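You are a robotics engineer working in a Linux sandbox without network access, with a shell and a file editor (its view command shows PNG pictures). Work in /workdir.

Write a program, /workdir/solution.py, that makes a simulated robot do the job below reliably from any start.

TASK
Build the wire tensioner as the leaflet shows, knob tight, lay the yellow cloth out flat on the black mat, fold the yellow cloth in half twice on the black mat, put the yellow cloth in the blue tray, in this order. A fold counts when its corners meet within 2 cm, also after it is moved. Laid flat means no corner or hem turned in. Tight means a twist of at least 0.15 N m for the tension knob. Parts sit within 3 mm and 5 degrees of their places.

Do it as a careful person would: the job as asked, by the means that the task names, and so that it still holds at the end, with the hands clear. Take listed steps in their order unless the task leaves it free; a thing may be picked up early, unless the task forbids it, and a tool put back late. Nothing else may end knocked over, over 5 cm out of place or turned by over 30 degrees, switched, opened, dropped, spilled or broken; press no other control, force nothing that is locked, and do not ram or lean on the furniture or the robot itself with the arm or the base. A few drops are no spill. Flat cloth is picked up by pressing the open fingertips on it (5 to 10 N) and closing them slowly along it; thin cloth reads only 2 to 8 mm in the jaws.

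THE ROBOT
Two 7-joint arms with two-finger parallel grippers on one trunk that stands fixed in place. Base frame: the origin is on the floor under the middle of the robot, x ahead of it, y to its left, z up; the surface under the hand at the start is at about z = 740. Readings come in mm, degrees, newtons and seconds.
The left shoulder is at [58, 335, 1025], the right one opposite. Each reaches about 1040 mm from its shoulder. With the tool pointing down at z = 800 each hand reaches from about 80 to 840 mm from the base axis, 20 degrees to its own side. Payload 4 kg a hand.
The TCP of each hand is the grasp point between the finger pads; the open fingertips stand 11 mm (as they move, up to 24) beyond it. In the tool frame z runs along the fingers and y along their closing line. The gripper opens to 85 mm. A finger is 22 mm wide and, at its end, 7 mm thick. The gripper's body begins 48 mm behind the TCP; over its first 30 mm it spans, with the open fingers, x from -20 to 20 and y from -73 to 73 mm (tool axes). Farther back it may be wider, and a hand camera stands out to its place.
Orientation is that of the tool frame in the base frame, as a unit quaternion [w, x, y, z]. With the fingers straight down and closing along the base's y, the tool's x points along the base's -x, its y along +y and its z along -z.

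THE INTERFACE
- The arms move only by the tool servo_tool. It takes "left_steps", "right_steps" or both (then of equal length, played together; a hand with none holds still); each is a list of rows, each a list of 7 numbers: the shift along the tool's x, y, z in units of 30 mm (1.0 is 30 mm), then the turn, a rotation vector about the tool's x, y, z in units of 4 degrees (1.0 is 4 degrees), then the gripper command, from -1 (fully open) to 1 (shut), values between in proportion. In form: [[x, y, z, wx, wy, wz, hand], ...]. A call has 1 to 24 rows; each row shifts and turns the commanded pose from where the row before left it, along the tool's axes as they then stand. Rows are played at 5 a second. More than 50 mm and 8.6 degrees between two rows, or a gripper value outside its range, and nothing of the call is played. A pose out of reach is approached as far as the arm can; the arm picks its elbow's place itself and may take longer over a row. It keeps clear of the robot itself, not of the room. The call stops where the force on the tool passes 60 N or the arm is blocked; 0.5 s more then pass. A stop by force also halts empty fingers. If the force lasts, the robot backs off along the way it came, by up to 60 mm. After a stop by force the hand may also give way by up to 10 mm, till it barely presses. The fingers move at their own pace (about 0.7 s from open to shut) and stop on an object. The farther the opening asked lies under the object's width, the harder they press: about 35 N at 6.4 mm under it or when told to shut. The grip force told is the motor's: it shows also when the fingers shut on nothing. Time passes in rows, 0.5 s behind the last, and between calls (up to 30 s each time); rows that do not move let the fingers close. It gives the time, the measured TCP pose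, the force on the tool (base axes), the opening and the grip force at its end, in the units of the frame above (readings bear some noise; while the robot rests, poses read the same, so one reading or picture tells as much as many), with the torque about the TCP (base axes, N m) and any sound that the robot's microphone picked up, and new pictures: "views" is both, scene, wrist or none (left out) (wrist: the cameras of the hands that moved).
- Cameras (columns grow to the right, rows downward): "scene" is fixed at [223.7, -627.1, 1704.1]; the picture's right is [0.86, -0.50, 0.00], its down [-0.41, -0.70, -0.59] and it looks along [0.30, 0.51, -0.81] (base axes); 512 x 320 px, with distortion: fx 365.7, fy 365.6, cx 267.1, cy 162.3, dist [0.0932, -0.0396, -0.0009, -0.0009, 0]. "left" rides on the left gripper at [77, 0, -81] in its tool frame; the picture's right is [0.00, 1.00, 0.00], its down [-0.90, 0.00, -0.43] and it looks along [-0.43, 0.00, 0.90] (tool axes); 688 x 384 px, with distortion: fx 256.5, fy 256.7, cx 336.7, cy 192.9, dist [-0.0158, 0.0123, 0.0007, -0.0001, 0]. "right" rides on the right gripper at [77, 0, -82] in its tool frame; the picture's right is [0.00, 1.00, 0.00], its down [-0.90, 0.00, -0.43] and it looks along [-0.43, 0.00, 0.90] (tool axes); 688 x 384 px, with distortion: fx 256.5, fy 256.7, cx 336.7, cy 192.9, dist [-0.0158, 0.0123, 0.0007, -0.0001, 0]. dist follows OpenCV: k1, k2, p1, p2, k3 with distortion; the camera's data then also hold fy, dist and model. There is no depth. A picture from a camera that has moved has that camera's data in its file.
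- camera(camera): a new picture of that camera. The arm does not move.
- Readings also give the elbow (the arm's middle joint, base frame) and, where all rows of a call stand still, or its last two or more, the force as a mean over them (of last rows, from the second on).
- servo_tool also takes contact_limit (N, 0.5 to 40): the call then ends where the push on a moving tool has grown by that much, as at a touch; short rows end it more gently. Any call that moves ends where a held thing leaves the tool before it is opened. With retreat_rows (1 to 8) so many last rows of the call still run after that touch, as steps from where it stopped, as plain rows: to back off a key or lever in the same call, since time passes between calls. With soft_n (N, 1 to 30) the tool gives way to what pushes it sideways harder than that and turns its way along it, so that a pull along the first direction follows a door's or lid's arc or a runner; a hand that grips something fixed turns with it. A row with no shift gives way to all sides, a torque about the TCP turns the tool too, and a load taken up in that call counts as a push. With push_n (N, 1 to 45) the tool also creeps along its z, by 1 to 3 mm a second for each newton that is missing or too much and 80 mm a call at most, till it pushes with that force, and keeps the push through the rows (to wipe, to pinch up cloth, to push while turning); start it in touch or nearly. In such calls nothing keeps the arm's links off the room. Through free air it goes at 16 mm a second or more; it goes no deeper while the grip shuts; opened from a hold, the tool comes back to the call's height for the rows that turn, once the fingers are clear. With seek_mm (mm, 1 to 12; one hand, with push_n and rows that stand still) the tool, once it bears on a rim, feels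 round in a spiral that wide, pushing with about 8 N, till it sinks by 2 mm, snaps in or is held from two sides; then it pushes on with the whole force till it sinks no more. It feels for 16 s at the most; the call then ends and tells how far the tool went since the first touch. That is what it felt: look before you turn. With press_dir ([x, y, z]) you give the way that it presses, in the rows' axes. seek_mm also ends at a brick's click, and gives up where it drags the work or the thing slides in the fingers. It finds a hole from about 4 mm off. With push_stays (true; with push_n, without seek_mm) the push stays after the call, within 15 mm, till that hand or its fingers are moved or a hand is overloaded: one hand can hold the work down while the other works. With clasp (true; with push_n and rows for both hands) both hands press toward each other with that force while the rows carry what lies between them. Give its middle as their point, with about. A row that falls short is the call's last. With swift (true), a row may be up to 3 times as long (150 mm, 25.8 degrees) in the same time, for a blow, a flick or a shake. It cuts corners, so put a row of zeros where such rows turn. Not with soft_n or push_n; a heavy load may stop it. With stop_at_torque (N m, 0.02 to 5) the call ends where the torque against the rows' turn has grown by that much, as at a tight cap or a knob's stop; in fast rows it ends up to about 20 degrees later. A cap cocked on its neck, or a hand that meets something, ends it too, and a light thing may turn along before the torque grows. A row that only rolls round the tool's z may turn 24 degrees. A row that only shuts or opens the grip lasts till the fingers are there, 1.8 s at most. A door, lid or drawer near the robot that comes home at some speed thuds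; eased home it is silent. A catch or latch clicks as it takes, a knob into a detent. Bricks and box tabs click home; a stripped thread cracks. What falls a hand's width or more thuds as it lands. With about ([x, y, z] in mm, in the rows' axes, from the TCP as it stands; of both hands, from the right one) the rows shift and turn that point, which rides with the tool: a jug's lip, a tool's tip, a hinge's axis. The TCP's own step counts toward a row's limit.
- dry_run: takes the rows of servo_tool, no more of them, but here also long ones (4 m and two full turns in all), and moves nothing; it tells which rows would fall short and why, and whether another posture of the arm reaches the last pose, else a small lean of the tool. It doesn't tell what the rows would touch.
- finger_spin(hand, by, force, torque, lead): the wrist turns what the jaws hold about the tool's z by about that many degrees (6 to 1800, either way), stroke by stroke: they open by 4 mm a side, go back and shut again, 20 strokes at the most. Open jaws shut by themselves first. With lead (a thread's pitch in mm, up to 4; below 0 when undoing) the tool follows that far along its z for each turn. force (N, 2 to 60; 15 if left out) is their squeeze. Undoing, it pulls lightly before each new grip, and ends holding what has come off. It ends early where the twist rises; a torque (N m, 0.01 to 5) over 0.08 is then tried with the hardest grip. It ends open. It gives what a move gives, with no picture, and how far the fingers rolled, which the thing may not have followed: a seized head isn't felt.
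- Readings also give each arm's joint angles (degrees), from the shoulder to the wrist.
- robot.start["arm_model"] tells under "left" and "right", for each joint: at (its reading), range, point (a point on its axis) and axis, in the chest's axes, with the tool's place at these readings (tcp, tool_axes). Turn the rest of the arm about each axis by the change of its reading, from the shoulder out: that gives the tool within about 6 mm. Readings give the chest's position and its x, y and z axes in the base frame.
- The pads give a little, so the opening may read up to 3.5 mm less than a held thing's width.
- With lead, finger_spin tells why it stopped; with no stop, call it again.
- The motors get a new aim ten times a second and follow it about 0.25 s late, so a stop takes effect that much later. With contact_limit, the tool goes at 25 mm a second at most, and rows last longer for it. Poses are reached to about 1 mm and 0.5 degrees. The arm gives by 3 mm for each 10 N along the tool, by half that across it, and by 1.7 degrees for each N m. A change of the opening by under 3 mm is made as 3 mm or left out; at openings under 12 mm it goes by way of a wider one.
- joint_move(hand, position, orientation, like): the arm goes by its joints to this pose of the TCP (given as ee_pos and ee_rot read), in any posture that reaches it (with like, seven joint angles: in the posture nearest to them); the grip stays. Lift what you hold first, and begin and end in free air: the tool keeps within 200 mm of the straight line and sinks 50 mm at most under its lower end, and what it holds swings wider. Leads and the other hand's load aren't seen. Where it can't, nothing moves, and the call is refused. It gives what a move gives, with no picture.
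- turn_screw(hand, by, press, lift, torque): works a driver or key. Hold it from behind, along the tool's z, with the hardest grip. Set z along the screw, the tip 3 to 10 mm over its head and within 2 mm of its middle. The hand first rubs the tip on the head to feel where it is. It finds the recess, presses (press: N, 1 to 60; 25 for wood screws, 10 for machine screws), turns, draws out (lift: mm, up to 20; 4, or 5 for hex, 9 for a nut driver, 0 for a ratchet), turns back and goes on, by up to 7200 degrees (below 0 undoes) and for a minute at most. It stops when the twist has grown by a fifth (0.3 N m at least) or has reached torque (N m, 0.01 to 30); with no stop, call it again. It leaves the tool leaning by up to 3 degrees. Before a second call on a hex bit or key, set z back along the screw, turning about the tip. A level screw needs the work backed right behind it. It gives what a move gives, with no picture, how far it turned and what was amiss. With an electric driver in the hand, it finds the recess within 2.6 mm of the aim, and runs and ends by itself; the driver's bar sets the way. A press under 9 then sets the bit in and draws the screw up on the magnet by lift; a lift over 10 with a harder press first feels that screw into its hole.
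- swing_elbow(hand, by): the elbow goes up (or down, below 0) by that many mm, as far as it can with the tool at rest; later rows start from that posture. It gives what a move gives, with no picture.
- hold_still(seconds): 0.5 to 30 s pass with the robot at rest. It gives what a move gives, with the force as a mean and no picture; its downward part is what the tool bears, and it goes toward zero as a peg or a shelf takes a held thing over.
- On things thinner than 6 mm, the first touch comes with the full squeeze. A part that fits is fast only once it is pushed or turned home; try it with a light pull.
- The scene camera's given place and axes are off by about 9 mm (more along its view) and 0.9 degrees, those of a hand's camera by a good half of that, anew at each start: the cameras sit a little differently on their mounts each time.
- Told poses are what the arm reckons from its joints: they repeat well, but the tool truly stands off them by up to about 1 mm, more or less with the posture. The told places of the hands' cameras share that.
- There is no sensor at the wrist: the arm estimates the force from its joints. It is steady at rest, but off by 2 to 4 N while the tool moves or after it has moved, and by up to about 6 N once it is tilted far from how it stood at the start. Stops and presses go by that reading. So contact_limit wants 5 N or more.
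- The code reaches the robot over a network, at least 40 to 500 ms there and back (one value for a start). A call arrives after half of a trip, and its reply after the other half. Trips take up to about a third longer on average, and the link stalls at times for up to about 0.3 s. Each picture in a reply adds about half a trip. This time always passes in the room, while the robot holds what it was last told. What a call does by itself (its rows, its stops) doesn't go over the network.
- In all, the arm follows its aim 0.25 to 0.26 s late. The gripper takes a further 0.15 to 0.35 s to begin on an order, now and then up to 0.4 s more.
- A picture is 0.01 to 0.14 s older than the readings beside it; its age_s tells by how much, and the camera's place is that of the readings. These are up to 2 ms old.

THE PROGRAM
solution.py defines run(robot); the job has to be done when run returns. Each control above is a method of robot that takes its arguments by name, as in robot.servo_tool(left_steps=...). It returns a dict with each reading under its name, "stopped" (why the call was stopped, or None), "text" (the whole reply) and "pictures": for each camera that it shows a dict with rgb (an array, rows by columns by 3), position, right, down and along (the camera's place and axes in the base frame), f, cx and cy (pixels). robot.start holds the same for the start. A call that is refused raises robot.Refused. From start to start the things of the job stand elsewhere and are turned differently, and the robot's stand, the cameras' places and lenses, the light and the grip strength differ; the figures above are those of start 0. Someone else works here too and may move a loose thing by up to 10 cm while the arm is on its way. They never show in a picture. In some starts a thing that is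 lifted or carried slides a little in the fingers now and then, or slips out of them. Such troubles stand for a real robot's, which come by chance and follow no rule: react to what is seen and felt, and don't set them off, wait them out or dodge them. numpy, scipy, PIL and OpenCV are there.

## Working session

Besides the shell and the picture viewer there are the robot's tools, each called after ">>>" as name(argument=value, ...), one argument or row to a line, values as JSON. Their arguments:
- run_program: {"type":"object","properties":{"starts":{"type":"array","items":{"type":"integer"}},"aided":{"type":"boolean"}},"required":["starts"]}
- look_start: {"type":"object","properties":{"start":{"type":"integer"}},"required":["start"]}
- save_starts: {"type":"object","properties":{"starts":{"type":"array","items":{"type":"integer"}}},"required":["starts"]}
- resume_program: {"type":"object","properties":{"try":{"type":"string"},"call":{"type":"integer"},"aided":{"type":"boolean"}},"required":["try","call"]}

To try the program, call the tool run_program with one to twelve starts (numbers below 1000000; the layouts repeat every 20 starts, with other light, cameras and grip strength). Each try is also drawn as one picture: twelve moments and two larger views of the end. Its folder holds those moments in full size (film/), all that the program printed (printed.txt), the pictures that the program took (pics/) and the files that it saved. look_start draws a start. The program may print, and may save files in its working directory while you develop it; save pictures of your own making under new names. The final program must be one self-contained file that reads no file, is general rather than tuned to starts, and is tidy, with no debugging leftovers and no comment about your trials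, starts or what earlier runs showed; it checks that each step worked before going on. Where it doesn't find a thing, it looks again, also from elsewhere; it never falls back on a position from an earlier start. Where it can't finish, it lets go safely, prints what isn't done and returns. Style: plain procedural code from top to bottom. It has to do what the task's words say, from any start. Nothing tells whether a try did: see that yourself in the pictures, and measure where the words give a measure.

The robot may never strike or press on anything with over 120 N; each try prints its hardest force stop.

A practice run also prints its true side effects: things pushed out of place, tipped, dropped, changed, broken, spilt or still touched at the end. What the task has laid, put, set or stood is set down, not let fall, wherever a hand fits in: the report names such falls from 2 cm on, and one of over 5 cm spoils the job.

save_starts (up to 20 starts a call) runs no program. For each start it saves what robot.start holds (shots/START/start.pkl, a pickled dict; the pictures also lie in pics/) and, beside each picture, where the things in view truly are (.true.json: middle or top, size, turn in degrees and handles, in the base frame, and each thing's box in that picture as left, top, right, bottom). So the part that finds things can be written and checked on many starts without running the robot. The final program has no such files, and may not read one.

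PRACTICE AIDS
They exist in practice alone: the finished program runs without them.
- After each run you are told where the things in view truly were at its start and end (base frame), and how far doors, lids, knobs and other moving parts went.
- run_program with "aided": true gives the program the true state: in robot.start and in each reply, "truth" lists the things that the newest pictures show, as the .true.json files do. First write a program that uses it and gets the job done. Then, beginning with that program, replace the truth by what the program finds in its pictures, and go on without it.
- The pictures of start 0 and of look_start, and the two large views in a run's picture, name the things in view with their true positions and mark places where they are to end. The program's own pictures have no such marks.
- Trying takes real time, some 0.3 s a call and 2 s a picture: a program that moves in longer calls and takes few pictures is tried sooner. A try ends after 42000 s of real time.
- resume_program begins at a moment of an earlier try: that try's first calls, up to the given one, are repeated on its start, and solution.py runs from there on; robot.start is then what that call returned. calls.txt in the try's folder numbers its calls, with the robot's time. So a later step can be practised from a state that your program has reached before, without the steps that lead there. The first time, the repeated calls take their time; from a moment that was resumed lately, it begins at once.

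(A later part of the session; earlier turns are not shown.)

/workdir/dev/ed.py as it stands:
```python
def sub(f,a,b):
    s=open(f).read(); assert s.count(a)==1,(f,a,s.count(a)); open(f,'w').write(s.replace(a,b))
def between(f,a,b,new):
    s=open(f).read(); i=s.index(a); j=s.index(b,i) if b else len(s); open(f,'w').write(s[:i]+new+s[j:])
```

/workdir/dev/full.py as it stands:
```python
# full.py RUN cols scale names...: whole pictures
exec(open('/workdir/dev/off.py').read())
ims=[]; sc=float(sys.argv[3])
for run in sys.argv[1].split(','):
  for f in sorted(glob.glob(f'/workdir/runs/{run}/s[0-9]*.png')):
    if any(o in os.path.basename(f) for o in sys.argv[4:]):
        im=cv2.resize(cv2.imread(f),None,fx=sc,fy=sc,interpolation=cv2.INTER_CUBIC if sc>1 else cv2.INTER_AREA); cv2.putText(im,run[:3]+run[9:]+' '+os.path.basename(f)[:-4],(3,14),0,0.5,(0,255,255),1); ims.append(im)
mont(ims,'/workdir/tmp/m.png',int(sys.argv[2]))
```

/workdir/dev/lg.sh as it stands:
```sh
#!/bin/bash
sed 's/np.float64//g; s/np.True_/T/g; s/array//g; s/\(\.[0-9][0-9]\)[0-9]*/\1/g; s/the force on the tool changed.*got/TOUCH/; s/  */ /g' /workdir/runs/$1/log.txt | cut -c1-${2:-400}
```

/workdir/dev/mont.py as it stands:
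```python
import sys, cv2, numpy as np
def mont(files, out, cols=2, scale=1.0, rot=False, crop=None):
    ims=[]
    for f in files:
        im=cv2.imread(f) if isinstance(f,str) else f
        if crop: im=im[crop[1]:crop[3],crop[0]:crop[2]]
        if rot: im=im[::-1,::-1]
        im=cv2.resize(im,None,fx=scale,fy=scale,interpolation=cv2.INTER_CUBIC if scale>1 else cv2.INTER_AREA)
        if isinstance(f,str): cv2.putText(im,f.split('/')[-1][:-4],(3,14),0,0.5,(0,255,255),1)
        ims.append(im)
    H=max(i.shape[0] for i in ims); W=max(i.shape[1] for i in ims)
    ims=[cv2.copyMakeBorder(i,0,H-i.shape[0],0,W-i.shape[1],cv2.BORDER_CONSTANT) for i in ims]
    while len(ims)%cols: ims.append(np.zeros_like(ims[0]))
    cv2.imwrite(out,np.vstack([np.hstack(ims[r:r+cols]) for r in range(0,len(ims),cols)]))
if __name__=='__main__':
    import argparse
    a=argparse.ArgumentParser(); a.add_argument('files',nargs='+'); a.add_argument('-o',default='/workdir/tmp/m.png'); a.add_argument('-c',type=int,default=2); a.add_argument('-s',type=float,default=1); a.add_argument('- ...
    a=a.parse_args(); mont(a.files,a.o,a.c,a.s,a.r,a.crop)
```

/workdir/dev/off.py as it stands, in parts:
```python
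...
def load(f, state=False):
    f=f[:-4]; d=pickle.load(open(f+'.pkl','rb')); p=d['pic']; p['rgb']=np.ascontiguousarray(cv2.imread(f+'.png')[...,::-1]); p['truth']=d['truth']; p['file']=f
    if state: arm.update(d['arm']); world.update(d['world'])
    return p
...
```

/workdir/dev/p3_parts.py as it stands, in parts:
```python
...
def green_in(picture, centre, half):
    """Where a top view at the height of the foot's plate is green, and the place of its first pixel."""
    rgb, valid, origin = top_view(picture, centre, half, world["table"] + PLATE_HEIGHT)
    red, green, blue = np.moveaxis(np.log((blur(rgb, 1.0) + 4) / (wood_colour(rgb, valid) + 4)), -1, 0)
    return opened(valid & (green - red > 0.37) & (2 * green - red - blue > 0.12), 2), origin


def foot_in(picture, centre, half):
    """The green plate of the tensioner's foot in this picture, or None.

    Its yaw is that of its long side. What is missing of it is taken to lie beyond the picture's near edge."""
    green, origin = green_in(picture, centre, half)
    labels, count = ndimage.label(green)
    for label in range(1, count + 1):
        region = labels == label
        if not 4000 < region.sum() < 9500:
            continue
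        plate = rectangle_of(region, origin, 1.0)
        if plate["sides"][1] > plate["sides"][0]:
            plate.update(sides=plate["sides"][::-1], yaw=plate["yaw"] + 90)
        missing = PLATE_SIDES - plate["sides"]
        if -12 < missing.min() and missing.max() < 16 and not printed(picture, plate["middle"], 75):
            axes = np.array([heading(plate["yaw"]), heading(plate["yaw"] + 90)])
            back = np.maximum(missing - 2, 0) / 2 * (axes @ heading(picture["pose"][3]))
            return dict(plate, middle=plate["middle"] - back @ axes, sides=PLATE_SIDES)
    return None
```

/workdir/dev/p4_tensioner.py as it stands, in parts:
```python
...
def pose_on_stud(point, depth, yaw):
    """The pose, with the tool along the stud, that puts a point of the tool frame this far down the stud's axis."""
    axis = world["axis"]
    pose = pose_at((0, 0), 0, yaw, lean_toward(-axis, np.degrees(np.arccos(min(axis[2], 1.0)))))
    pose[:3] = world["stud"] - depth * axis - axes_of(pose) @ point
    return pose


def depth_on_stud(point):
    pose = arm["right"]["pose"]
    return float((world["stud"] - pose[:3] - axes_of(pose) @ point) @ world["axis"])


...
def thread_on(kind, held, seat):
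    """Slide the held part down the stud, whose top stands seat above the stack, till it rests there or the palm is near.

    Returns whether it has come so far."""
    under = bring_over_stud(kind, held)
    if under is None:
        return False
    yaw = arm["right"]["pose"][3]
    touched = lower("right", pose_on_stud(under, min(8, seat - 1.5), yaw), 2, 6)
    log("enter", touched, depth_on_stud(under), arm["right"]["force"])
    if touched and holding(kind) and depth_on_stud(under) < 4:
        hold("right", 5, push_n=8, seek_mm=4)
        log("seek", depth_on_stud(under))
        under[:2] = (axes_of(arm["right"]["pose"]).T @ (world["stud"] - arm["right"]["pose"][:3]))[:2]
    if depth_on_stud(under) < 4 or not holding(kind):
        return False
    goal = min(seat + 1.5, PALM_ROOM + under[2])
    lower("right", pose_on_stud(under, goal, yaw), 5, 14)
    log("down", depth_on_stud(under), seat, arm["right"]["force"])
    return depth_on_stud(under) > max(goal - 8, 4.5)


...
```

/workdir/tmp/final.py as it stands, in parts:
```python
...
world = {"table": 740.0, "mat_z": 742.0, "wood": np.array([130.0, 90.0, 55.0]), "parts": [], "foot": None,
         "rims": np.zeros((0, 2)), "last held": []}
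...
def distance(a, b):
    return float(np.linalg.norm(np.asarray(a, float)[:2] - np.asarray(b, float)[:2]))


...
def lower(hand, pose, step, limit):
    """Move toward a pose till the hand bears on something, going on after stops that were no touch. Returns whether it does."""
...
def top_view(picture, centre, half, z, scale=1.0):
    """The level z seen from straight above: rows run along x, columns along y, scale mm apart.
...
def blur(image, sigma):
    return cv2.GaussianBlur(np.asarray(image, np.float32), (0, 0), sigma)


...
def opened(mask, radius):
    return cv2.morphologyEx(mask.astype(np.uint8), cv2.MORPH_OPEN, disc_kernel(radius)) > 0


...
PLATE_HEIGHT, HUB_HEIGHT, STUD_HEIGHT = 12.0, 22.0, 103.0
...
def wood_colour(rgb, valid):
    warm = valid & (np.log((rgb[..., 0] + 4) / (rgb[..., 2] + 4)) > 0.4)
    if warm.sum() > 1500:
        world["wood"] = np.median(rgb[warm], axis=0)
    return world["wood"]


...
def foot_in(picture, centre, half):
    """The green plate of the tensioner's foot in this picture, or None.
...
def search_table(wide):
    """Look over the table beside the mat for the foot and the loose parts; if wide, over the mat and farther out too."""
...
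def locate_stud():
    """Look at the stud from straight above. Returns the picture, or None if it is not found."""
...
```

```bash
cd /workdir/dev; cat > t_foot.py <<'E'
exec(open('/workdir/dev/off.py').read())
def log(*a): pass
TH=[0.37,0.12]
def green_in(picture, centre, half):
    rgb, valid, origin = top_view(picture, centre, half, world["table"] + PLATE_HEIGHT)
    red, green, blue = np.moveaxis(np.log((blur(rgb, 1.0) + 4) / (wood_colour(rgb, valid) + 4)), -1, 0)
    return opened(valid & (green - red > TH[0]) & (2 * green - red - blue > TH[1]), 2), origin
seen=set()
for d in sorted(glob.glob('/workdir/runs/*'))[::-1]:
    st=d.split('_')[-1]; F=sorted(glob.glob(d+'/s*locate_stud.png')); S=sorted(glob.glob(d+'/s*search_table.png'))
    if st in seen or len(F)<5 or not S: continue
    seen.add(st); out=[]
    for th in ([0.37,0.12],[0.25,0.12],[0.25,0.17]):
        TH[:]=th; A=[];E=[];miss_=0;fp=0
        for f in F[:9:2]:
            p=load(f,True); T=p['truth'].get('tensioner foot')
            if not T: continue
            c=np.array(T[0]['centre'][:2]); g,o=green_in(p,c,190); A.append(g[120:260,120:260].sum()); ft=foot_in(p,c,190)
            if ft is None: miss_+=1
            else: E.append(distance(ft['middle'],c))
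        if not A: continue
        for f in S[:4]:
            p=load(f,True); ft=foot_in(p,p['position'][:2]+(0,-60),300)
            if ft and distance(ft['middle'],c)>25: fp+=1
        out.append('%5d %5d m%d fp%d e%.1f'%(min(A),max(A),miss_,fp,max(E,default=-1)))
    if out and (int(out[0].split()[0])<4600 or any('m0 fp0' not in o for o in out) or float(out[1].split('e')[-1])>3.5): print(d[14:],' | '.join(out))
print(len(seen))
E
python3 t_foot.py
```

```text
105_start111  5504  5886 m0 fp0 e4.1 |  5713  6067 m0 fp0 e3.6 |  5393  5785 m0 fp0 e3.6
105_start110  3777  5261 m1 fp0 e3.3 |  5253  5712 m0 fp0 e2.6 |  2960  3645 m5 fp0 e-1.0
105_start106  4802  5181 m0 fp0 e0.5 |  5419  5685 m0 fp0 e0.6 |  3616  4014 m3 fp0 e0.6
105_start105  4599  5459 m0 fp0 e4.1 |  5739  5944 m0 fp0 e4.2 |  4800  5704 m0 fp0 e4.3
105_start103  3694  4328 m4 fp0 e0.6 |  5778  5812 m0 fp0 e1.8 |  5524  5633 m0 fp0 e1.8
105_start102  5199  5726 m0 fp3 e1.8 |  5518  6037 m0 fp3 e1.8 |  5315  5887 m0 fp3 e1.8
104_start97  5290  5764 m0 fp0 e3.4 |  5638  6019 m0 fp0 e2.7 |  4037  5198 m2 fp0 e1.9
104_start89  5169  5606 m0 fp0 e2.0 |  5613  5988 m0 fp0 e1.4 |  4635  5218 m1 fp0 e1.4
101_start78  5024  5417 m0 fp0 e2.1 |  5482  5763 m0 fp0 e1.6 |  3249  3558 m5 fp0 e-1.0
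076_start75  5198  5588 m0 fp0 e1.5 |  5578  5876 m0 fp0 e0.9 |  3833  4394 m2 fp0 e1.1
076_start72  4221  4914 m0 fp0 e1.2 |  5065  5404 m0 fp0 e1.1 |  3234  3588 m5 fp0 e-1.0
076_start71  4893  5241 m0 fp0 e3.2 |  5509  5877 m0 fp0 e2.7 |  3428  3916 m4 fp0 e-1.0
076_start69  5310  5581 m0 fp0 e2.3 |  5583  5844 m0 fp0 e1.9 |  4672  4961 m1 fp0 e1.5
076_start68  5078  5324 m0 fp0 e0.9 |  5418  5686 m0 fp0 e1.0 |  3084  3407 m4 fp0 e-1.0
076_start66  3862  5272 m1 fp0 e0.8 |  4087  5837 m1 fp0 e1.1 |  3208  5543 m3 fp0 e1.0
015_start19  4280  5034 m0 fp0 e0.9 |  5219  5554 m0 fp0 e1.1 |  3184  3908 m4 fp0 e-1.0
015_start17  5192  5582 m0 fp0 e4.0 |  5484  5831 m0 fp0 e3.4 |  3284  3903 m4 fp0 e-1.0
014_start7  5174  5431 m0 fp0 e1.3 |  5559  5830 m0 fp0 e1.0 |  3263  3747 m5 fp0 e-1.0
014_start12  5096  5376 m0 fp0 e1.6 |  5499  5766 m0 fp0 e1.3 |  3966  4823 m1 fp0 e1.3
69
```

```bash
cd /workdir/dev; python3 full.py 105_start105 2 1 s067 s068 s074 s075 s078 s079; python3 - <<'E'
import pickle,glob
for f in sorted(glob.glob('/workdir/runs/105_start105/s0[6789]*.pkl')):
    T=pickle.load(open(f,'rb'))['truth']
    if 'buffer sleeve' in T: print(f[-28:],T['buffer sleeve'])
E
./lg.sh 105_start105 170 | grep -E "!!|ASIDE|down"
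```

```text
t105/s060_r_inspect_part.pkl [{'name': 'buffer sleeve', 'centre': [630.0, -233.0, 751.0], 'size': [22.0, 21.0, 22.0], 'yaw': -5.0, 'tilt': 0, 'foot_top_z': [740.0, 762.0]}]
tart105/s061_r_take_part.pkl [{'name': 'buffer sleeve', 'centre': [630.0, -233.0, 751.0], 'size': [22.0, 21.0, 22.0], 'yaw': -5.0, 'tilt': 0, 'foot_top_z': [740.0, 762.0]}]
tart105/s062_r_take_part.pkl [{'name': 'buffer sleeve', 'centre': [630.0, -232.0, 751.0], 'size': [22.0, 21.0, 22.0], 'yaw': -8.0, 'tilt': 0, 'foot_top_z': [740.0, 762.0]}]
rt105/s063_r_locate_stud.pkl [{'name': 'buffer sleeve', 'centre': [355.0, -375.0, 869.0], 'size': [22.0, 21.0, 22.0], 'yaw': -8.0, 'tilt': 0, 'foot_top_z': [858.0, 880.0]}]
5/s064_r_bring_over_stud.pkl [{'name': 'buffer sleeve', 'centre': [417.0, -389.0, 860.0], 'size': [22.0, 21.0, 22.0], 'yaw': -8.0, 'tilt': 0, 'foot_top_z': [849.0, 871.0]}]
t105/s065_r_inspect_part.pkl [{'name': 'buffer sleeve', 'centre': [444.0, -60.0, 753.0], 'size': [22.0, 21.0, 22.0], 'yaw': -10.0, 'tilt': 0, 'foot_top_z': [742.0, 764.0]}]
tart105/s066_r_take_part.pkl [{'name': 'buffer sleeve', 'centre': [444.0, -60.0, 753.0], 'size': [22.0, 21.0, 22.0], 'yaw': -10.0, 'tilt': 0, 'foot_top_z': [742.0, 764.0]}]
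tart105/s067_r_take_part.pkl [{'name': 'buffer sleeve', 'centre': [444.0, -60.0, 753.0], 'size': [22.0, 21.0, 22.0], 'yaw': -10.0, 'tilt': 0, 'foot_top_z': [742.0, 764.0]}]
rt105/s068_r_locate_stud.pkl [{'name': 'buffer sleeve', 'centre': [73.0, -166.0, 54.0], 'size': [22.0, 21.0, 22.0], 'yaw': -13.0, 'tilt': 90, 'foot_top_z': [39.0, 69.0]}]
start105/s069_r_on_stack.pkl [{'name': 'buffer sleeve', 'centre': [72.0, -165.0, 56.0], 'size': [22.0, 21.0, 22.0], 'yaw': -13.0, 'tilt': 90, 'foot_top_z': [42.0, 71.0]}]
start105/s070_r_on_stack.pkl [{'name': 'buffer sleeve', 'centre': [72.0, -165.0, 56.0], 'size': [22.0, 21.0, 22.0], 'yaw': -13.0, 'tilt': 90, 'foot_top_z': [42.0, 71.0]}]
rt105/s071_r_locate_stud.pkl [{'name': 'buffer sleeve', 'centre': [72.0, -165.0, 56.0], 'size': [22.0, 21.0, 22.0], 'yaw': -13.0, 'tilt': 90, 'foot_top_z': [42.0, 71.0]}]
start105/s072_r_on_stack.pkl [{'name': 'buffer sleeve', 'centre': [72.0, -165.0, 56.0], 'size': [22.0, 21.0, 22.0], 'yaw': -13.0, 'tilt': 90, 'foot_top_z': [42.0, 71.0]}]
start105/s073_r_on_stack.pkl [{'name': 'buffer sleeve', 'centre': [72.0, -165.0, 56.0], 'size': [22.0, 21.0, 22.0], 'yaw': -13.0, 'tilt': 90, 'foot_top_z': [42.0, 71.0]}]
t105/s074_r_search_table.pkl [{'name': 'buffer sleeve', 'centre': [72.0, -165.0, 56.0], 'size': [22.0, 21.0, 22.0], 'yaw': -13.0, 'tilt': 90, 'foot_top_z': [42.0, 71.0]}]
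t105/s075_r_search_table.pkl [{'name': 'buffer sleeve', 'centre': [72.0, -165.0, 56.0], 'size': [22.0, 21.0, 22.0], 'yaw': -13.0, 'tilt': 90, 'foot_top_z': [42.0, 71.0]}]
t105/s076_r_search_table.pkl [{'name': 'buffer sleeve', 'centre': [72.0, -165.0, 56.0], 'size': [22.0, 21.0, 22.0], 'yaw': -13.0, 'tilt': 90, 'foot_top_z': [42.0, 71.0]}]
t105/s077_r_search_table.pkl [{'name': 'buffer sleeve', 'centre': [72.0, -165.0, 56.0], 'size': [22.0, 21.0, 22.0], 'yaw': -13.0, 'tilt': 90, 'foot_top_z': [42.0, 71.0]}]
t105/s078_r_search_table.pkl [{'name': 'buffer sleeve', 'centre': [72.0, -165.0, 56.0], 'size': [22.0, 21.0, 22.0], 'yaw': -13.0, 'tilt': 90, 'foot_top_z': [42.0, 71.0]}]
t105/s079_r_search_table.pkl [{'name': 'buffer sleeve', 'centre': [72.0, -165.0, 56.0], 'size': [22.0, 21.0, 22.0], 'yaw': -13.0, 'tilt': 90, 'foot_top_z': [42.0, 71.0]}]
t105/s080_r_search_table.pkl [{'name': 'buffer sleeve', 'centre': [72.0, -165.0, 56.0], 'size': [22.0, 21.0, 22.0], 'yaw': -13.0, 'tilt': 90, 'foot_top_z': [42.0, 71.0]}]
t105/s081_r_search_table.pkl [{'name': 'buffer sleeve', 'centre': [72.0, -165.0, 56.0], 'size': [22.0, 21.0, 22.0], 'yaw': -13.0, 'tilt': 90, 'foot_top_z': [42.0, 71.0]}]
t105/s082_r_search_table.pkl [{'name': 'buffer sleeve', 'centre': [72.0, -165.0, 56.0], 'size': [22.0, 21.0, 22.0], 'yaw': -13.0, 'tilt': 90, 'foot_top_z': [42.0, 71.0]}]
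t105/s083_r_search_table.pkl [{'name': 'buffer sleeve', 'centre': [72.0, -165.0, 56.0], 'size': [22.0, 21.0, 22.0], 'yaw': -13.0, 'tilt': 90, 'foot_top_z': [42.0, 71.0]}]
t105/s084_r_search_table.pkl [{'name': 'buffer sleeve', 'centre': [72.0, -165.0, 56.0], 'size': [22.0, 21.0, 22.0], 'yaw': -13.0, 'tilt': 90, 'foot_top_z': [42.0, 71.0]}]
t105/s085_r_search_table.pkl [{'name': 'buffer sleeve', 'centre': [72.0, -165.0, 56.0], 'size': [22.0, 21.0, 22.0], 'yaw': -13.0, 'tilt': 90, 'foot_top_z': [42.0, 71.0]}]
t105/s086_r_search_table.pkl [{'name': 'buffer sleeve', 'centre': [72.0, -165.0, 56.0], 'size': [22.0, 21.0, 22.0], 'yaw': -13.0, 'tilt': 90, 'foot_top_z': [42.0, 71.0]}]
t105/s087_r_search_table.pkl [{'name': 'buffer sleeve', 'centre': [72.0, -165.0, 56.0], 'size': [22.0, 21.0, 22.0], 'yaw': -13.0, 'tilt': 90, 'foot_top_z': [42.0, 71.0]}]
t105/s088_r_search_table.pkl [{'name': 'buffer sleeve', 'centre': [72.0, -165.0, 56.0], 'size': [22.0, 21.0, 22.0], 'yaw': -13.0, 'tilt': 90, 'foot_top_z': [42.0, 71.0]}]
t105/s089_r_search_table.pkl [{'name': 'buffer sleeve', 'centre': [72.0, -165.0, 56.0], 'size': [22.0, 21.0, 22.0], 'yaw': -13.0, 'tilt': 90, 'foot_top_z': [42.0, 71.0]}]
t105/s090_r_search_table.pkl [{'name': 'buffer sleeve', 'centre': [72.0, -165.0, 56.0], 'size': [22.0, 21.0, 22.0], 'yaw': -13.0, 'tilt': 90, 'foot_top_z': [42.0, 71.0]}]
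t105/s091_r_search_table.pkl [{'name': 'buffer sleeve', 'centre': [72.0, -165.0, 56.0], 'size': [22.0, 21.0, 22.0], 'yaw': -13.0, 'tilt': 90, 'foot_top_z': [42.0, 71.0]}]
t105/s092_r_search_table.pkl [{'name': 'buffer sleeve', 'centre': [72.0, -165.0, 56.0], 'size': [22.0, 21.0, 22.0], 'yaw': -13.0, 'tilt': 90, 'foot_top_z': [42.0, 71.0]}]
t105/s093_r_search_table.pkl [{'name': 'buffer sleeve', 'centre': [72.0, -165.0, 56.0], 'size': [22.0, 21.0, 22.0], 'yaw': -13.0, 'tilt': 90, 'foot_top_z': [42.0, 71.0]}]
[104|91|s24] down 71.80 81.0 [0.3 0. 1. ]
[120|107|s28] !! heard:thud stopped in row 4 (right hand): the held thing left the tool; the commanded pose is now the measured one
[163|147|s39] down 73.20 73.0 [-1.2 0.7 0.9]
[209|192|s49] down 63.59 63.0 [ 0.3 -1.1 4. ]
[223|204|s53] !! stopped in row 1 (right hand): the held thing left the tool; the commanded pose is now the measured one
[249|232|s58] down 53.20 53.0 [-0.6 -1.2 3.9]
[277|267|s64] down 23.49 45.0 [-0.1 0.2 0.2]
[284|276|s64] SET ASIDE buffer sleeve
[297|288|s67] !! heard:thud stopped in row 5 (right hand): the held thing left the tool; the commanded pose is now the measured one
```

View /workdir/tmp/m.png

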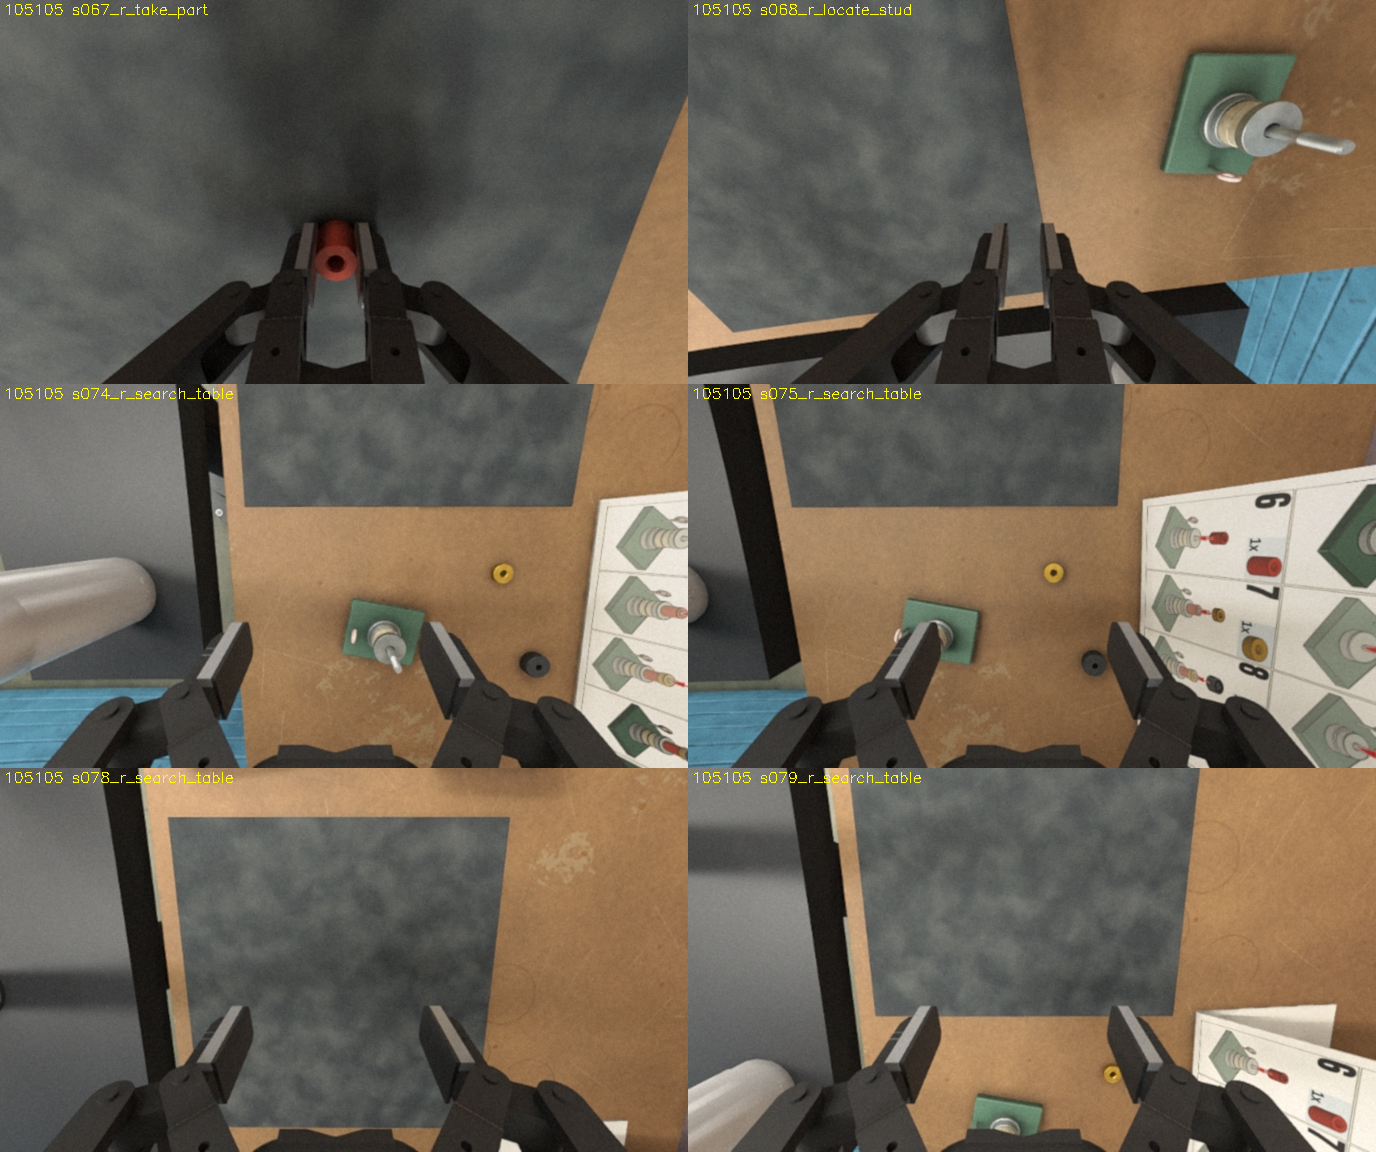

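```bash
cd /workdir/dev; python3 - <<'E'
import re,glob,pickle,collections
seen=set(); N=0; C=collections.Counter()
for d in sorted(glob.glob('/workdir/runs/*')):
    try: L=open(d+'/log.txt').read().split('\n')
    except: continue
    if not any('gripped' in l for l in L) or int(d.split('/')[-1][:3])<14: continue
    N+=1; kind=None
    for i,l in enumerate(L):
        if 'BUILT' in l: break
        m=re.match(r'\[(\d+)\|\d+(?:\|s(\d+))?\] (.*)',l)
        if not m: continue
        if m[3].startswith('gripped'): kind=' '.join(m[3].split()[1:3]); t0=int(m[1]); C[kind]+=1
        if 'left the tool' in l and kind:
            res=''
            for f in sorted(glob.glob(d+'/s*.pkl')):
                if m[2] and int(f.split('/')[-1][1:4])<=int(m[2]): continue
                D=pickle.load(open(f,'rb'))
                if D['time']>=int(m[1])-0.5 and kind in D['truth']:
                    res=[(x['centre'],x['tilt']) for x in D['truth'][kind]]; break
            print(d[14:],kind,int(m[1])-t0,'thud' in l,re.search(r'row \d+',l)[0],res)
print(N,C)
E
```

```text
014_start2 pressure disc 2 False row 3 [([730.0, -352.0, 766.0], 0), ([439.0, -295.0, 744.0], 0)]
014_start3 buffer sleeve 3 False row 3 [([627.0, -329.0, 751.0], 180)]
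014_start9 thrust collar 3 True row 4 [([381.0, -480.0, 744.0], 0)]
015_start16 felt pad 1 False row 1 [([367.0, -363.0, 745.0], 0), ([276.0, -416.0, 745.0], 0)]
015_start16 felt pad 9 False row 1 [([225.0, -255.0, 866.0], 0), ([276.0, -416.0, 745.0], 0)]
015_start18 pressure disc 2 True row 3 [([405.0, -377.0, 744.0], 0), ([370.0, -182.0, 766.0], 0)]
015_start8 felt pad 4 True row 5 [([299.0, -271.0, 775.0], 0), ([350.0, -250.0, 757.0], 0)]
076_start64 felt pad 22 True row 11 
076_start66 pressure disc 13 True row 3 [([451.0, -200.0, 756.0], 180), ([487.0, -309.0, 744.0], 0)]
076_start73 pressure disc 28 False row 1 [([551.0, -277.0, 766.0], 0), ([271.0, -157.0, 744.0], 0)]
076_start73 felt pad 1 False row 1 [([354.0, -140.0, 745.0], 0), ([510.0, -389.0, 745.0], 0)]
076_start73 felt pad 11 False row 1 [([354.0, -140.0, 745.0], 0), ([586.0, -335.0, 864.0], 0)]
076_start73 felt pad 11 False row 1 [([354.0, -140.0, 745.0], 0), ([551.0, -277.0, 775.0], 0)]
076_start73 felt pad 4 True row 3 [([356.0, -142.0, 745.0], 0), ([551.0, -277.0, 775.0], 0)]
076_start75 pressure disc 10 False row 6 [([297.0, -438.0, 744.0], 0), ([311.0, -273.0, 767.0], 1)]
101_start80 pressure disc 6 True row 3 [([419.0, -236.0, 752.0], 28), ([634.0, -407.0, 744.0], 0)]
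101_start80 pressure disc 3 False row 3 [([419.0, -236.0, 752.0], 28), ([545.0, 40.0, 746.0], 0)]
104_start89 thrust collar 2 False row 3 [([444.0, -109.0, 746.0], 0)]
105_start102 felt pad 25 True row 8 [([618.0, -233.0, 745.0], 0), ([720.0, -216.0, 745.0], 0)]
105_start105 felt pad 4 True row 4 [([326.0, -470.0, 745.0], 0), ([328.0, -237.0, 745.0], 0)]
105_start105 pressure disc 3 False row 1 [([416.0, -389.0, 766.0], 0), ([482.0, -293.0, 744.0], 0)]
105_start105 buffer sleeve 5 True row 5 [([73.0, -166.0, 54.0], 90)]
105_start108 felt pad 2 False row 2 [([299.0, -270.0, 775.0], 0), ([444.0, -11.0, 747.0], 0)]
72 Counter({'felt pad': 187, 'pressure disc': 144, 'buffer sleeve': 71, 'thrust collar': 67, 'tension knob': 63})
```

```bash
cd /workdir/dev; python3 - <<'E'
from ed import *
sub('p3_parts.py','(green - red > 0.37) & (2 * green - red - blue > 0.12)','(green - red > 0.27) & (2 * green - red - blue > 0.1)')
sub('p3_parts.py','if not 4000 < region.sum()','if not 3300 < region.sum()')
sub('p4_tensioner.py','''    lower("right", pose_on_stud(under, goal, yaw), 5, 14)
''','''    for limit in (14, 20):
        if depth_on_stud(under) < goal - (8 if limit == 20 else 0):
            lower("right", pose_on_stud(under, goal, yaw), 5, limit)
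''')
E
sed -i 's/for th in (\[0.37,0.12\],\[0.25,0.12\],\[0.25,0.17\])/for th in ([0.27,0.1],[0.27,0.08])/' t_foot.py; python3 t_foot.py; ./lg.sh 105_start108 230 | sed -n '/BUILT/,$p' | grep -v -E "corner [0-9] own|flat\?|tray \{" | tail -42
```

```text
105_start111  5778  6116 m0 fp0 e3.8 |  5866  6181 m0 fp0 e3.9
105_start105  5757  5943 m0 fp0 e4.2 |  5807  5982 m0 fp0 e4.2
105_start102  5518  6025 m0 fp3 e1.7 |  5576  6058 m0 fp3 e1.6
105_start100  5569  5873 m0 fp0 e1.1 |  5609  5910 m0 fp0 e202.2
104_start94  5607  5897 m0 fp0 e0.5 |  5643  5935 m0 fp0 e209.1
076_start66  4120  5819 m1 fp0 e1.1 |  4168  5865 m1 fp1 e1.1
015_start17  5603  5938 m0 fp0 e3.6 |  5709  6001 m0 fp0 e3.6
015_start13  5566  5811 m0 fp0 e1.5 |  5604  5855 m0 fp1 e1.5
015_start0  5577  5892 m0 fp0 e1.2 |  5618  5931 m0 fp0 e201.7
014_start3  5652  5947 m0 fp0 e211.5 |  5689  5983 m0 fp0 e211.1
014_start10  5739  6080 m0 fp0 e3.7 |  5803  6148 m0 fp0 e3.8
69
[1027|1863|s144] choice 0.33 0 0.21 False None
[1041|1887|s144] pinched [('left', 2.9, ([485., -27., 772., 121., -0., -0.]))]
[1058|1925|s146] VIEW [[443, -79, 750], [342, -3, 764], [537, 120, 747], [578, 95, 743]] 0.45 791.0 [84.8, 85.1]
[1058|1925|s146] choice 0.41 0 0.19 False None
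[1076|1962|s146] pinched [('left', 2.9, ([444., -52., 772., 91., -0., -0.]))]
[1093|1999|s148] VIEW [[620, 218, 743], [462, 25, 752], [239, 8, 743], [344, 73, 747]] 0.45 786.0 [84.8, 85.1]
[1093|1999|s148] choice 0.41 0 None True (False, 63, (1.0), 240, False)
[1110|2041|s148] pinched [('left', 4.0, ([597., 198., 766., 31., -0., 0.])), ('right', 3.2, ([ 260., 26., 766., -144., 0., -0.]))]
[1116|2058|s148] taut 189 190 190 [((-0.6), 3.5), ((2.3), 3.2)]
[1116|2058|s148] span 422 240 240
[1133|2109|s148] posture left [-140.8 -12.7 -107.4 98.3 -12.5 78.5 125.6] [ 380.4 429.2 1058.4 90. -0.3 0.2]
[1145|2115|s150] VIEW [[540, 273, 748], [434, 73, 754], [570, -158, 749], [368, 18, 755]] 0.45 787.0 [85.1, 85.1]
[1145|2115|s150] choice 0.43 1 0.28 False (True, 37, (-1.0), 300.0, False)
[1154|2134|s150] pinched [('left', 2.4, ([545., 243., 766., 82., -0., -0.])), ('right', 2.9, ([413., 56., 773., -48., 0., -0.]))]
[1161|2153|s150] taut 114 125 171 [((-2.6), 2.4), ((4.3), 2.9)]
[1161|2153|s150] span 316 300.0 340.0
[1174|2187|s152] VIEW [[254, 202, 747], [500, 166, 749], [541, -108, 753], [290, -123, 743]] 0.85 777.0 [85.1, 85.1]
[1174|2187|s152] true open 0.85 top 35 short [51, 63, 48, 13]
[1174|2188|s152] choice 0.83 0 0.21 False (True, 87, (1.0), 340.0, True)
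[1185|2205|s152] pinched [('left', 6.4, ([545., -51., 772., 183., -0., -0.])), ('right', 2.9, ([ 279., -62., 768., -178., 0., -0.]))]
[1191|2225|s152] !! stopped in row 24 (left hand): the arm was blocked (upper arm on something outside); the commanded pose is now the measured one
[1191|2225|s152] short [(([ 175., 207., 1068., 271., 0., 0.]), ([ 268., 166., 1079., 261., -5., -8.]), ([ 33., -13., -5., 113., -0., 71., -118.])), (([ 175., -79., 1068., -90., 0., 0.]), ([ 178., -80., 1064., -96., -0., 0.]), ([ 4
[1193|2231|s152] !! stopped in row 7 (left hand): the arm was blocked (upper arm on something outside); the commanded pose is now the measured one
[1193|2231|s152] short [(([ 175., 207., 1068., 271., 0., 0.]), ([ 262., 154., 1080., 263., -7., -8.]), ([ 33., -14., -6., 113., -1., 70., -122.])), (([ 175., -79., 1068., -90., 0., 0.]), ([ 179., -81., 1068., -96., -0., -0.]), ([ 
[1194|2235|s152] !! stopped in row 3 (left hand): the arm was blocked; the commanded pose is now the measured one
[1194|2235|s152] short [(([ 175., 207., 1068., 271., 0., 0.]), ([ 257., 144., 1088., 267., -8., -10.]), ([ 32., -15., -8., 112., -2., 70., -126.])), (([ 175., -79., 1068., -90., 0., 0.]), ([ 176., -80., 1068., -92., -0., -0.]), ([
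[1195|2239|s152] !! stopped in row 4 (left hand): the arm was blocked; the commanded pose is now the measured one
[1195|2239|s152] short [(([ 175., 207., 1068., 271., 0., 0.]), ([ 254., 140., 1089., 268., -8., -11.]), ([ 31., -15., -10., 113., -2., 69., -129.])), (([ 175., -79., 1068., -90., 0., 0.]), ([ 175., -79., 1067., -91., -0., -0.]), (
[1197|2243|s152] !! stopped in row 4 (left hand): the arm was blocked; the commanded pose is now the measured one
[1197|2243|s152] short [(([ 175., 207., 1068., 271., 0., 0.]), ([ 255., 140., 1091., 269., -9., -11.]), ([ 31., -16., -10., 113., -2., 69., -129.])), (([ 175., -79., 1068., -90., 0., 0.]), ([ 176., -79., 1067., -90., -0., -0.]), (
[1199|2250|s152] !! heard:thud stopped in row 2 (left hand): the held thing left the tool; the commanded pose is now the measured one
[1207|2265|s154] VIEW [[139, -106, 753], [225, -77, 623], [144, -65, 741], [110, -76, 780]] 0.19 792.0 [85.1, 85.1]
[1237|2316|s160] pinched [('right', 38.1, ([ 122., -51., 767., -108., 0., 0.]))]
[1270|2370|s166] pinched [('right', 38.4, ([ 126., -54., 767., -110., 0., -0.]))]
[1302|2427|s172] pinched [('right', 38.4, ([ 139., -57., 767., -112., 0., 0.]))]
[1334|2482|s178] pinched [('right', 37.6, ([ 145., -61., 767., -115., 0., -0.]))]
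[1364|2537|s184] pinched [('right', 38.4, ([ 149., -65., 767., -116., -0., -0.]))]
[1397|2595|s190] pinched [('right', 38.4, ([ 155., -66., 767., -116., 0., -0.]))]
[1429|2650|s196] pinched [('right', 38.1, ([ 163., -68., 767., -116., 0., 0.]))]
[1462|2708|s202] pinched [('right', 38.1, ([ 169., -72., 766., -117., -0., 0.]))]
[1464|2712|s202] TROUBLE the yellow cloth could not be picked up
[1470|2722|s202] DONE ['lay the cloth out flat', 'fold the cloth twice', 'put the cloth in the tray']
```

```bash
cd /workdir/dev; sed -i 's/(2 \* green - red - blue > 0.1)/(2 * green - red - blue > 0.12)/' p3_parts.py; grep -H -E "was blocked|passed its limit" /workdir/runs/*/log.txt | sed 's/.*runs.//; s/; the comm.*//; s/log.txt://; s/stopped in row//; s/the force on the tool//; s/(the readings.*//' | awk -F/ '{c[$1]++; if(c[$1]<3) print}' | tail -42; python3 - <<'E'
import pickle,glob
last=None
for f in sorted(glob.glob('/workdir/runs/105_start108/s*.pkl')):
    T=pickle.load(open(f,'rb'))['truth']
    if 'blue tray' in T and T['blue tray'][0]['centre']!=last: last=T['blue tray'][0]['centre']; print(f[-28:],last,T['blue tray'][0]['yaw'])
E
./lg.sh 105_start108 200 | sed -n '/FOLD2/,/s140/p' | grep -v -E "corner [0-9] own|flat\?|tray \{" | tail -32
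```

```text
024_start0/[953|2204|s64] !!  17 (left hand): the arm was blocked (arm near the other arm)
034_start9/[351|294|s8] !!  6 (left hand): the arm was blocked (arm near the robot's body)
040_start23/[356|923|s35] !!  8 (left hand):  passed its limit at 66 N 
040_start28/[507|1418|s51] !!  2 (left hand):  passed its limit at 66 N 
094_start72/[930|41|s6] !!  1 (right hand): the arm was blocked (arm near the robot's body)
104_start90/[507|903|s70] !!  7 (left hand): the arm was blocked (arm near the other arm)
105_start104/[723|1071|s106] !!  11 (left hand):  passed its limit at 128 N 
105_start104/[813|1217|s122] !!  8 (left hand):  passed its limit at 106 N 
105_start106/[765|1286|s80] !!  3 (left hand): the arm was blocked (arm near the other arm)
105_start106/[767|1293|s80] !!  1 (left hand): the arm was blocked (arm near the other arm)
105_start108/[1191|2225|s152] !!  24 (left hand): the arm was blocked (upper arm on something outside)
105_start108/[1193|2231|s152] !!  7 (left hand): the arm was blocked (upper arm on something outside)
t108/s002_l_look_for_mat.pkl [369.0, 403.0, 752.0] -91.0
rt108/s141_l_look_at_mat.pkl [449.0, 11.0, 754.0] -73.0
rt108/s147_l_look_at_mat.pkl [459.0, 14.0, 754.0] -76.0
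rt108/s153_l_look_at_mat.pkl [257.0, 321.0, 754.0] -29.0
[841|1509|s114] FOLD2 [586, -102, 744] [[8, 11, 2], [0, 17, -1], [0, 16, 6]] tip [[105, 349, -260], [106, 348, -253]] max 17 open 0.29 top 765.0 gap [85.1, 84.8]
[841|1509|s114] folded? [ 0.3 -172.8 6.5 -159. ] 0.54 4.6 True
[841|1509|s114] folded? [ 0.3 -172.8 6.5 -159. ] 0.54 4.6 True
[841|1509|s114] folded? [-9.7 7.2 -3.5 21. ] 1.09 4.6 True
[853|1519|s117] TIPS12 [586, -102, 744] [[8, 11, 2], [0, 17, -1], [0, 16, 6]] tip [[146, 567, -292], [146, 566, -285]] max 17 open 0.29 top 765.0 gap [85.1, 0.0]
[853|1519|s117] MET 17 seen 12.9 with bottom 14.1 covered [ 4.1 11.5] bottom err [2. 6.]
[863|1527|s119] edge [209.5 50. ] [54. 57. 56. 55. 56. 57. 45. 9. -1. 2. 2. 2. 3. 2.]
[875|1553|s120] slid [192, 57, 738] [[8, 11, 0], [-1, 19, -9], [0, 20, 4]] tip [[48, 52, -14], [49, 53, -1]] max 21 open 0.28 top 765.0 gap [50.4, 0.0]
[878|1558|s121] over [192, 58, 735] [[7, 11, -3], [-2, 18, -13], [0, 18, -4]] tip [[40, 49, -175], [42, 49, -166]] max 23 open 0.28 top 765.0 gap [85.1, 0.0]
[878|1558|s121] corner [-28.2 2.9]
[887|1565|s122] down [192, 58, 735] [[7, 11, -3], [-2, 18, -13], [0, 18, -4]] tip [[4, 17, -3], [6, 16, 6]] max 23 open 0.28 top 765.0 gap [70.4, 0.0]
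[889|1568|s123] under [192, 58, 735] [[7, 11, -3], [-2, 18, -13], [0, 18, -4]] tip [[46, 6, -3], [48, 6, 6]] max 23 open 0.28 top 765.0 gap [70.4, 0.0]
[892|1574|s124] up [197, 67, 774] [[2, 9, 9], [-2, 24, 4], [-2, 20, 7]] tip [[44, 6, 11], [44, 2, 14]] max 25 open 0.28 top 783.0 gap [70.4, 0.0]
[894|1581|s125] shut [196, 66, 771] [[6, 9, 5], [4, 25, -3], [3, 21, 2]] tip [[22, 15, 17], [22, 10, 22]] max 25 open 0.27 top 777.0 gap [4.0, 0.0]
[899|1595|s126] behind0.00 [215, 81, 836] [[7, 10, 5], [3, 25, -3], [4, 21, 2]] tip [[21, 15, 18], [23, 10, 23]] max 25 open 0.22 top 841.0 gap [4.0, 85.1]
[907|1618|s127] tray again {'middle': ([372.1, 394. ]), 'sides': ([239. , 234.3]), 'yaw': -1.33}
[907|1618|s127] hang [424, 74, 1004] [[7, 10, 5], [3, 25, -2], [3, 21, 2]] tip [[22, 15, 18], [23, 10, 22]] max 25 open 0.13 top 1010.0 gap [4.0, 85.1]
[915|1648|s128] laid [326, 345, 777] [[8, 8, 5], [10, 23, -5], [8, 20, 1]] tip [[24, 10, 18], [22, 6, 24]] max 26 open 0.26 top 783.0 gap [4.5, 85.1]
[917|1655|s129] opened [326, 348, 777] [[6, 8, 9], [10, 24, -2], [7, 21, 3]] tip [[28, 8, 16], [25, 5, 21]] max 26 open 0.26 top 786.0 gap [24.3, 85.1]
[919|1663|s130] off [319, 330, 746] [[5, 5, 4], [1, 22, -1], [-2, 17, 3]] tip [[-9, -25, -16], [-12, -30, -12]] max 22 open 0.28 top 768.0 gap [24.0, 85.1]
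[925|1666|s131] TRAY [319, 330, 746] [[5, 5, 4], [1, 22, -1], [-2, 17, 3]] tip [[203, 24, -270], [200, 20, -266]] max 22 open 0.28 top 768.0 gap [85.1, 85.1]
[925|1666|s131] inside 18
[925|1666|s131] folded? [ 6.7 -7.4 5.2 -17.2] 1.00 0.3 False
[938|1678|s134] TIPS21 [319, 330, 746] [[5, 5, 4], [1, 22, -1], [-2, 17, 3]] tip [[26, -81, -110], [24, -86, -106]] max 22 open 0.28 top 768.0 gap [0.0, 85.1]
[938|1678|s134] MET 22 seen 21.5 with bottom 21.5 covered [ 5.6 13. ] bottom err [-4. 7.]
[943|1681|s136] VIEW [[313, 326, 750], [319, 330, 746], [303, 336, 749], [298, 335, 745]] 0.28 768.0 [85.1, 85.1]
[960|1712|s138] pinched [('left', 0.8, ([343., 375., 773., 131., -0., -0.]))]
[963|1719|s138] !! stopped in row 11 (left hand): the held thing left the tool; the commanded pose is now the measured one
[984|1748|s140] pinched [('left', 5.1, ([351., 311., 770., 161., -0., 0.]))]
```

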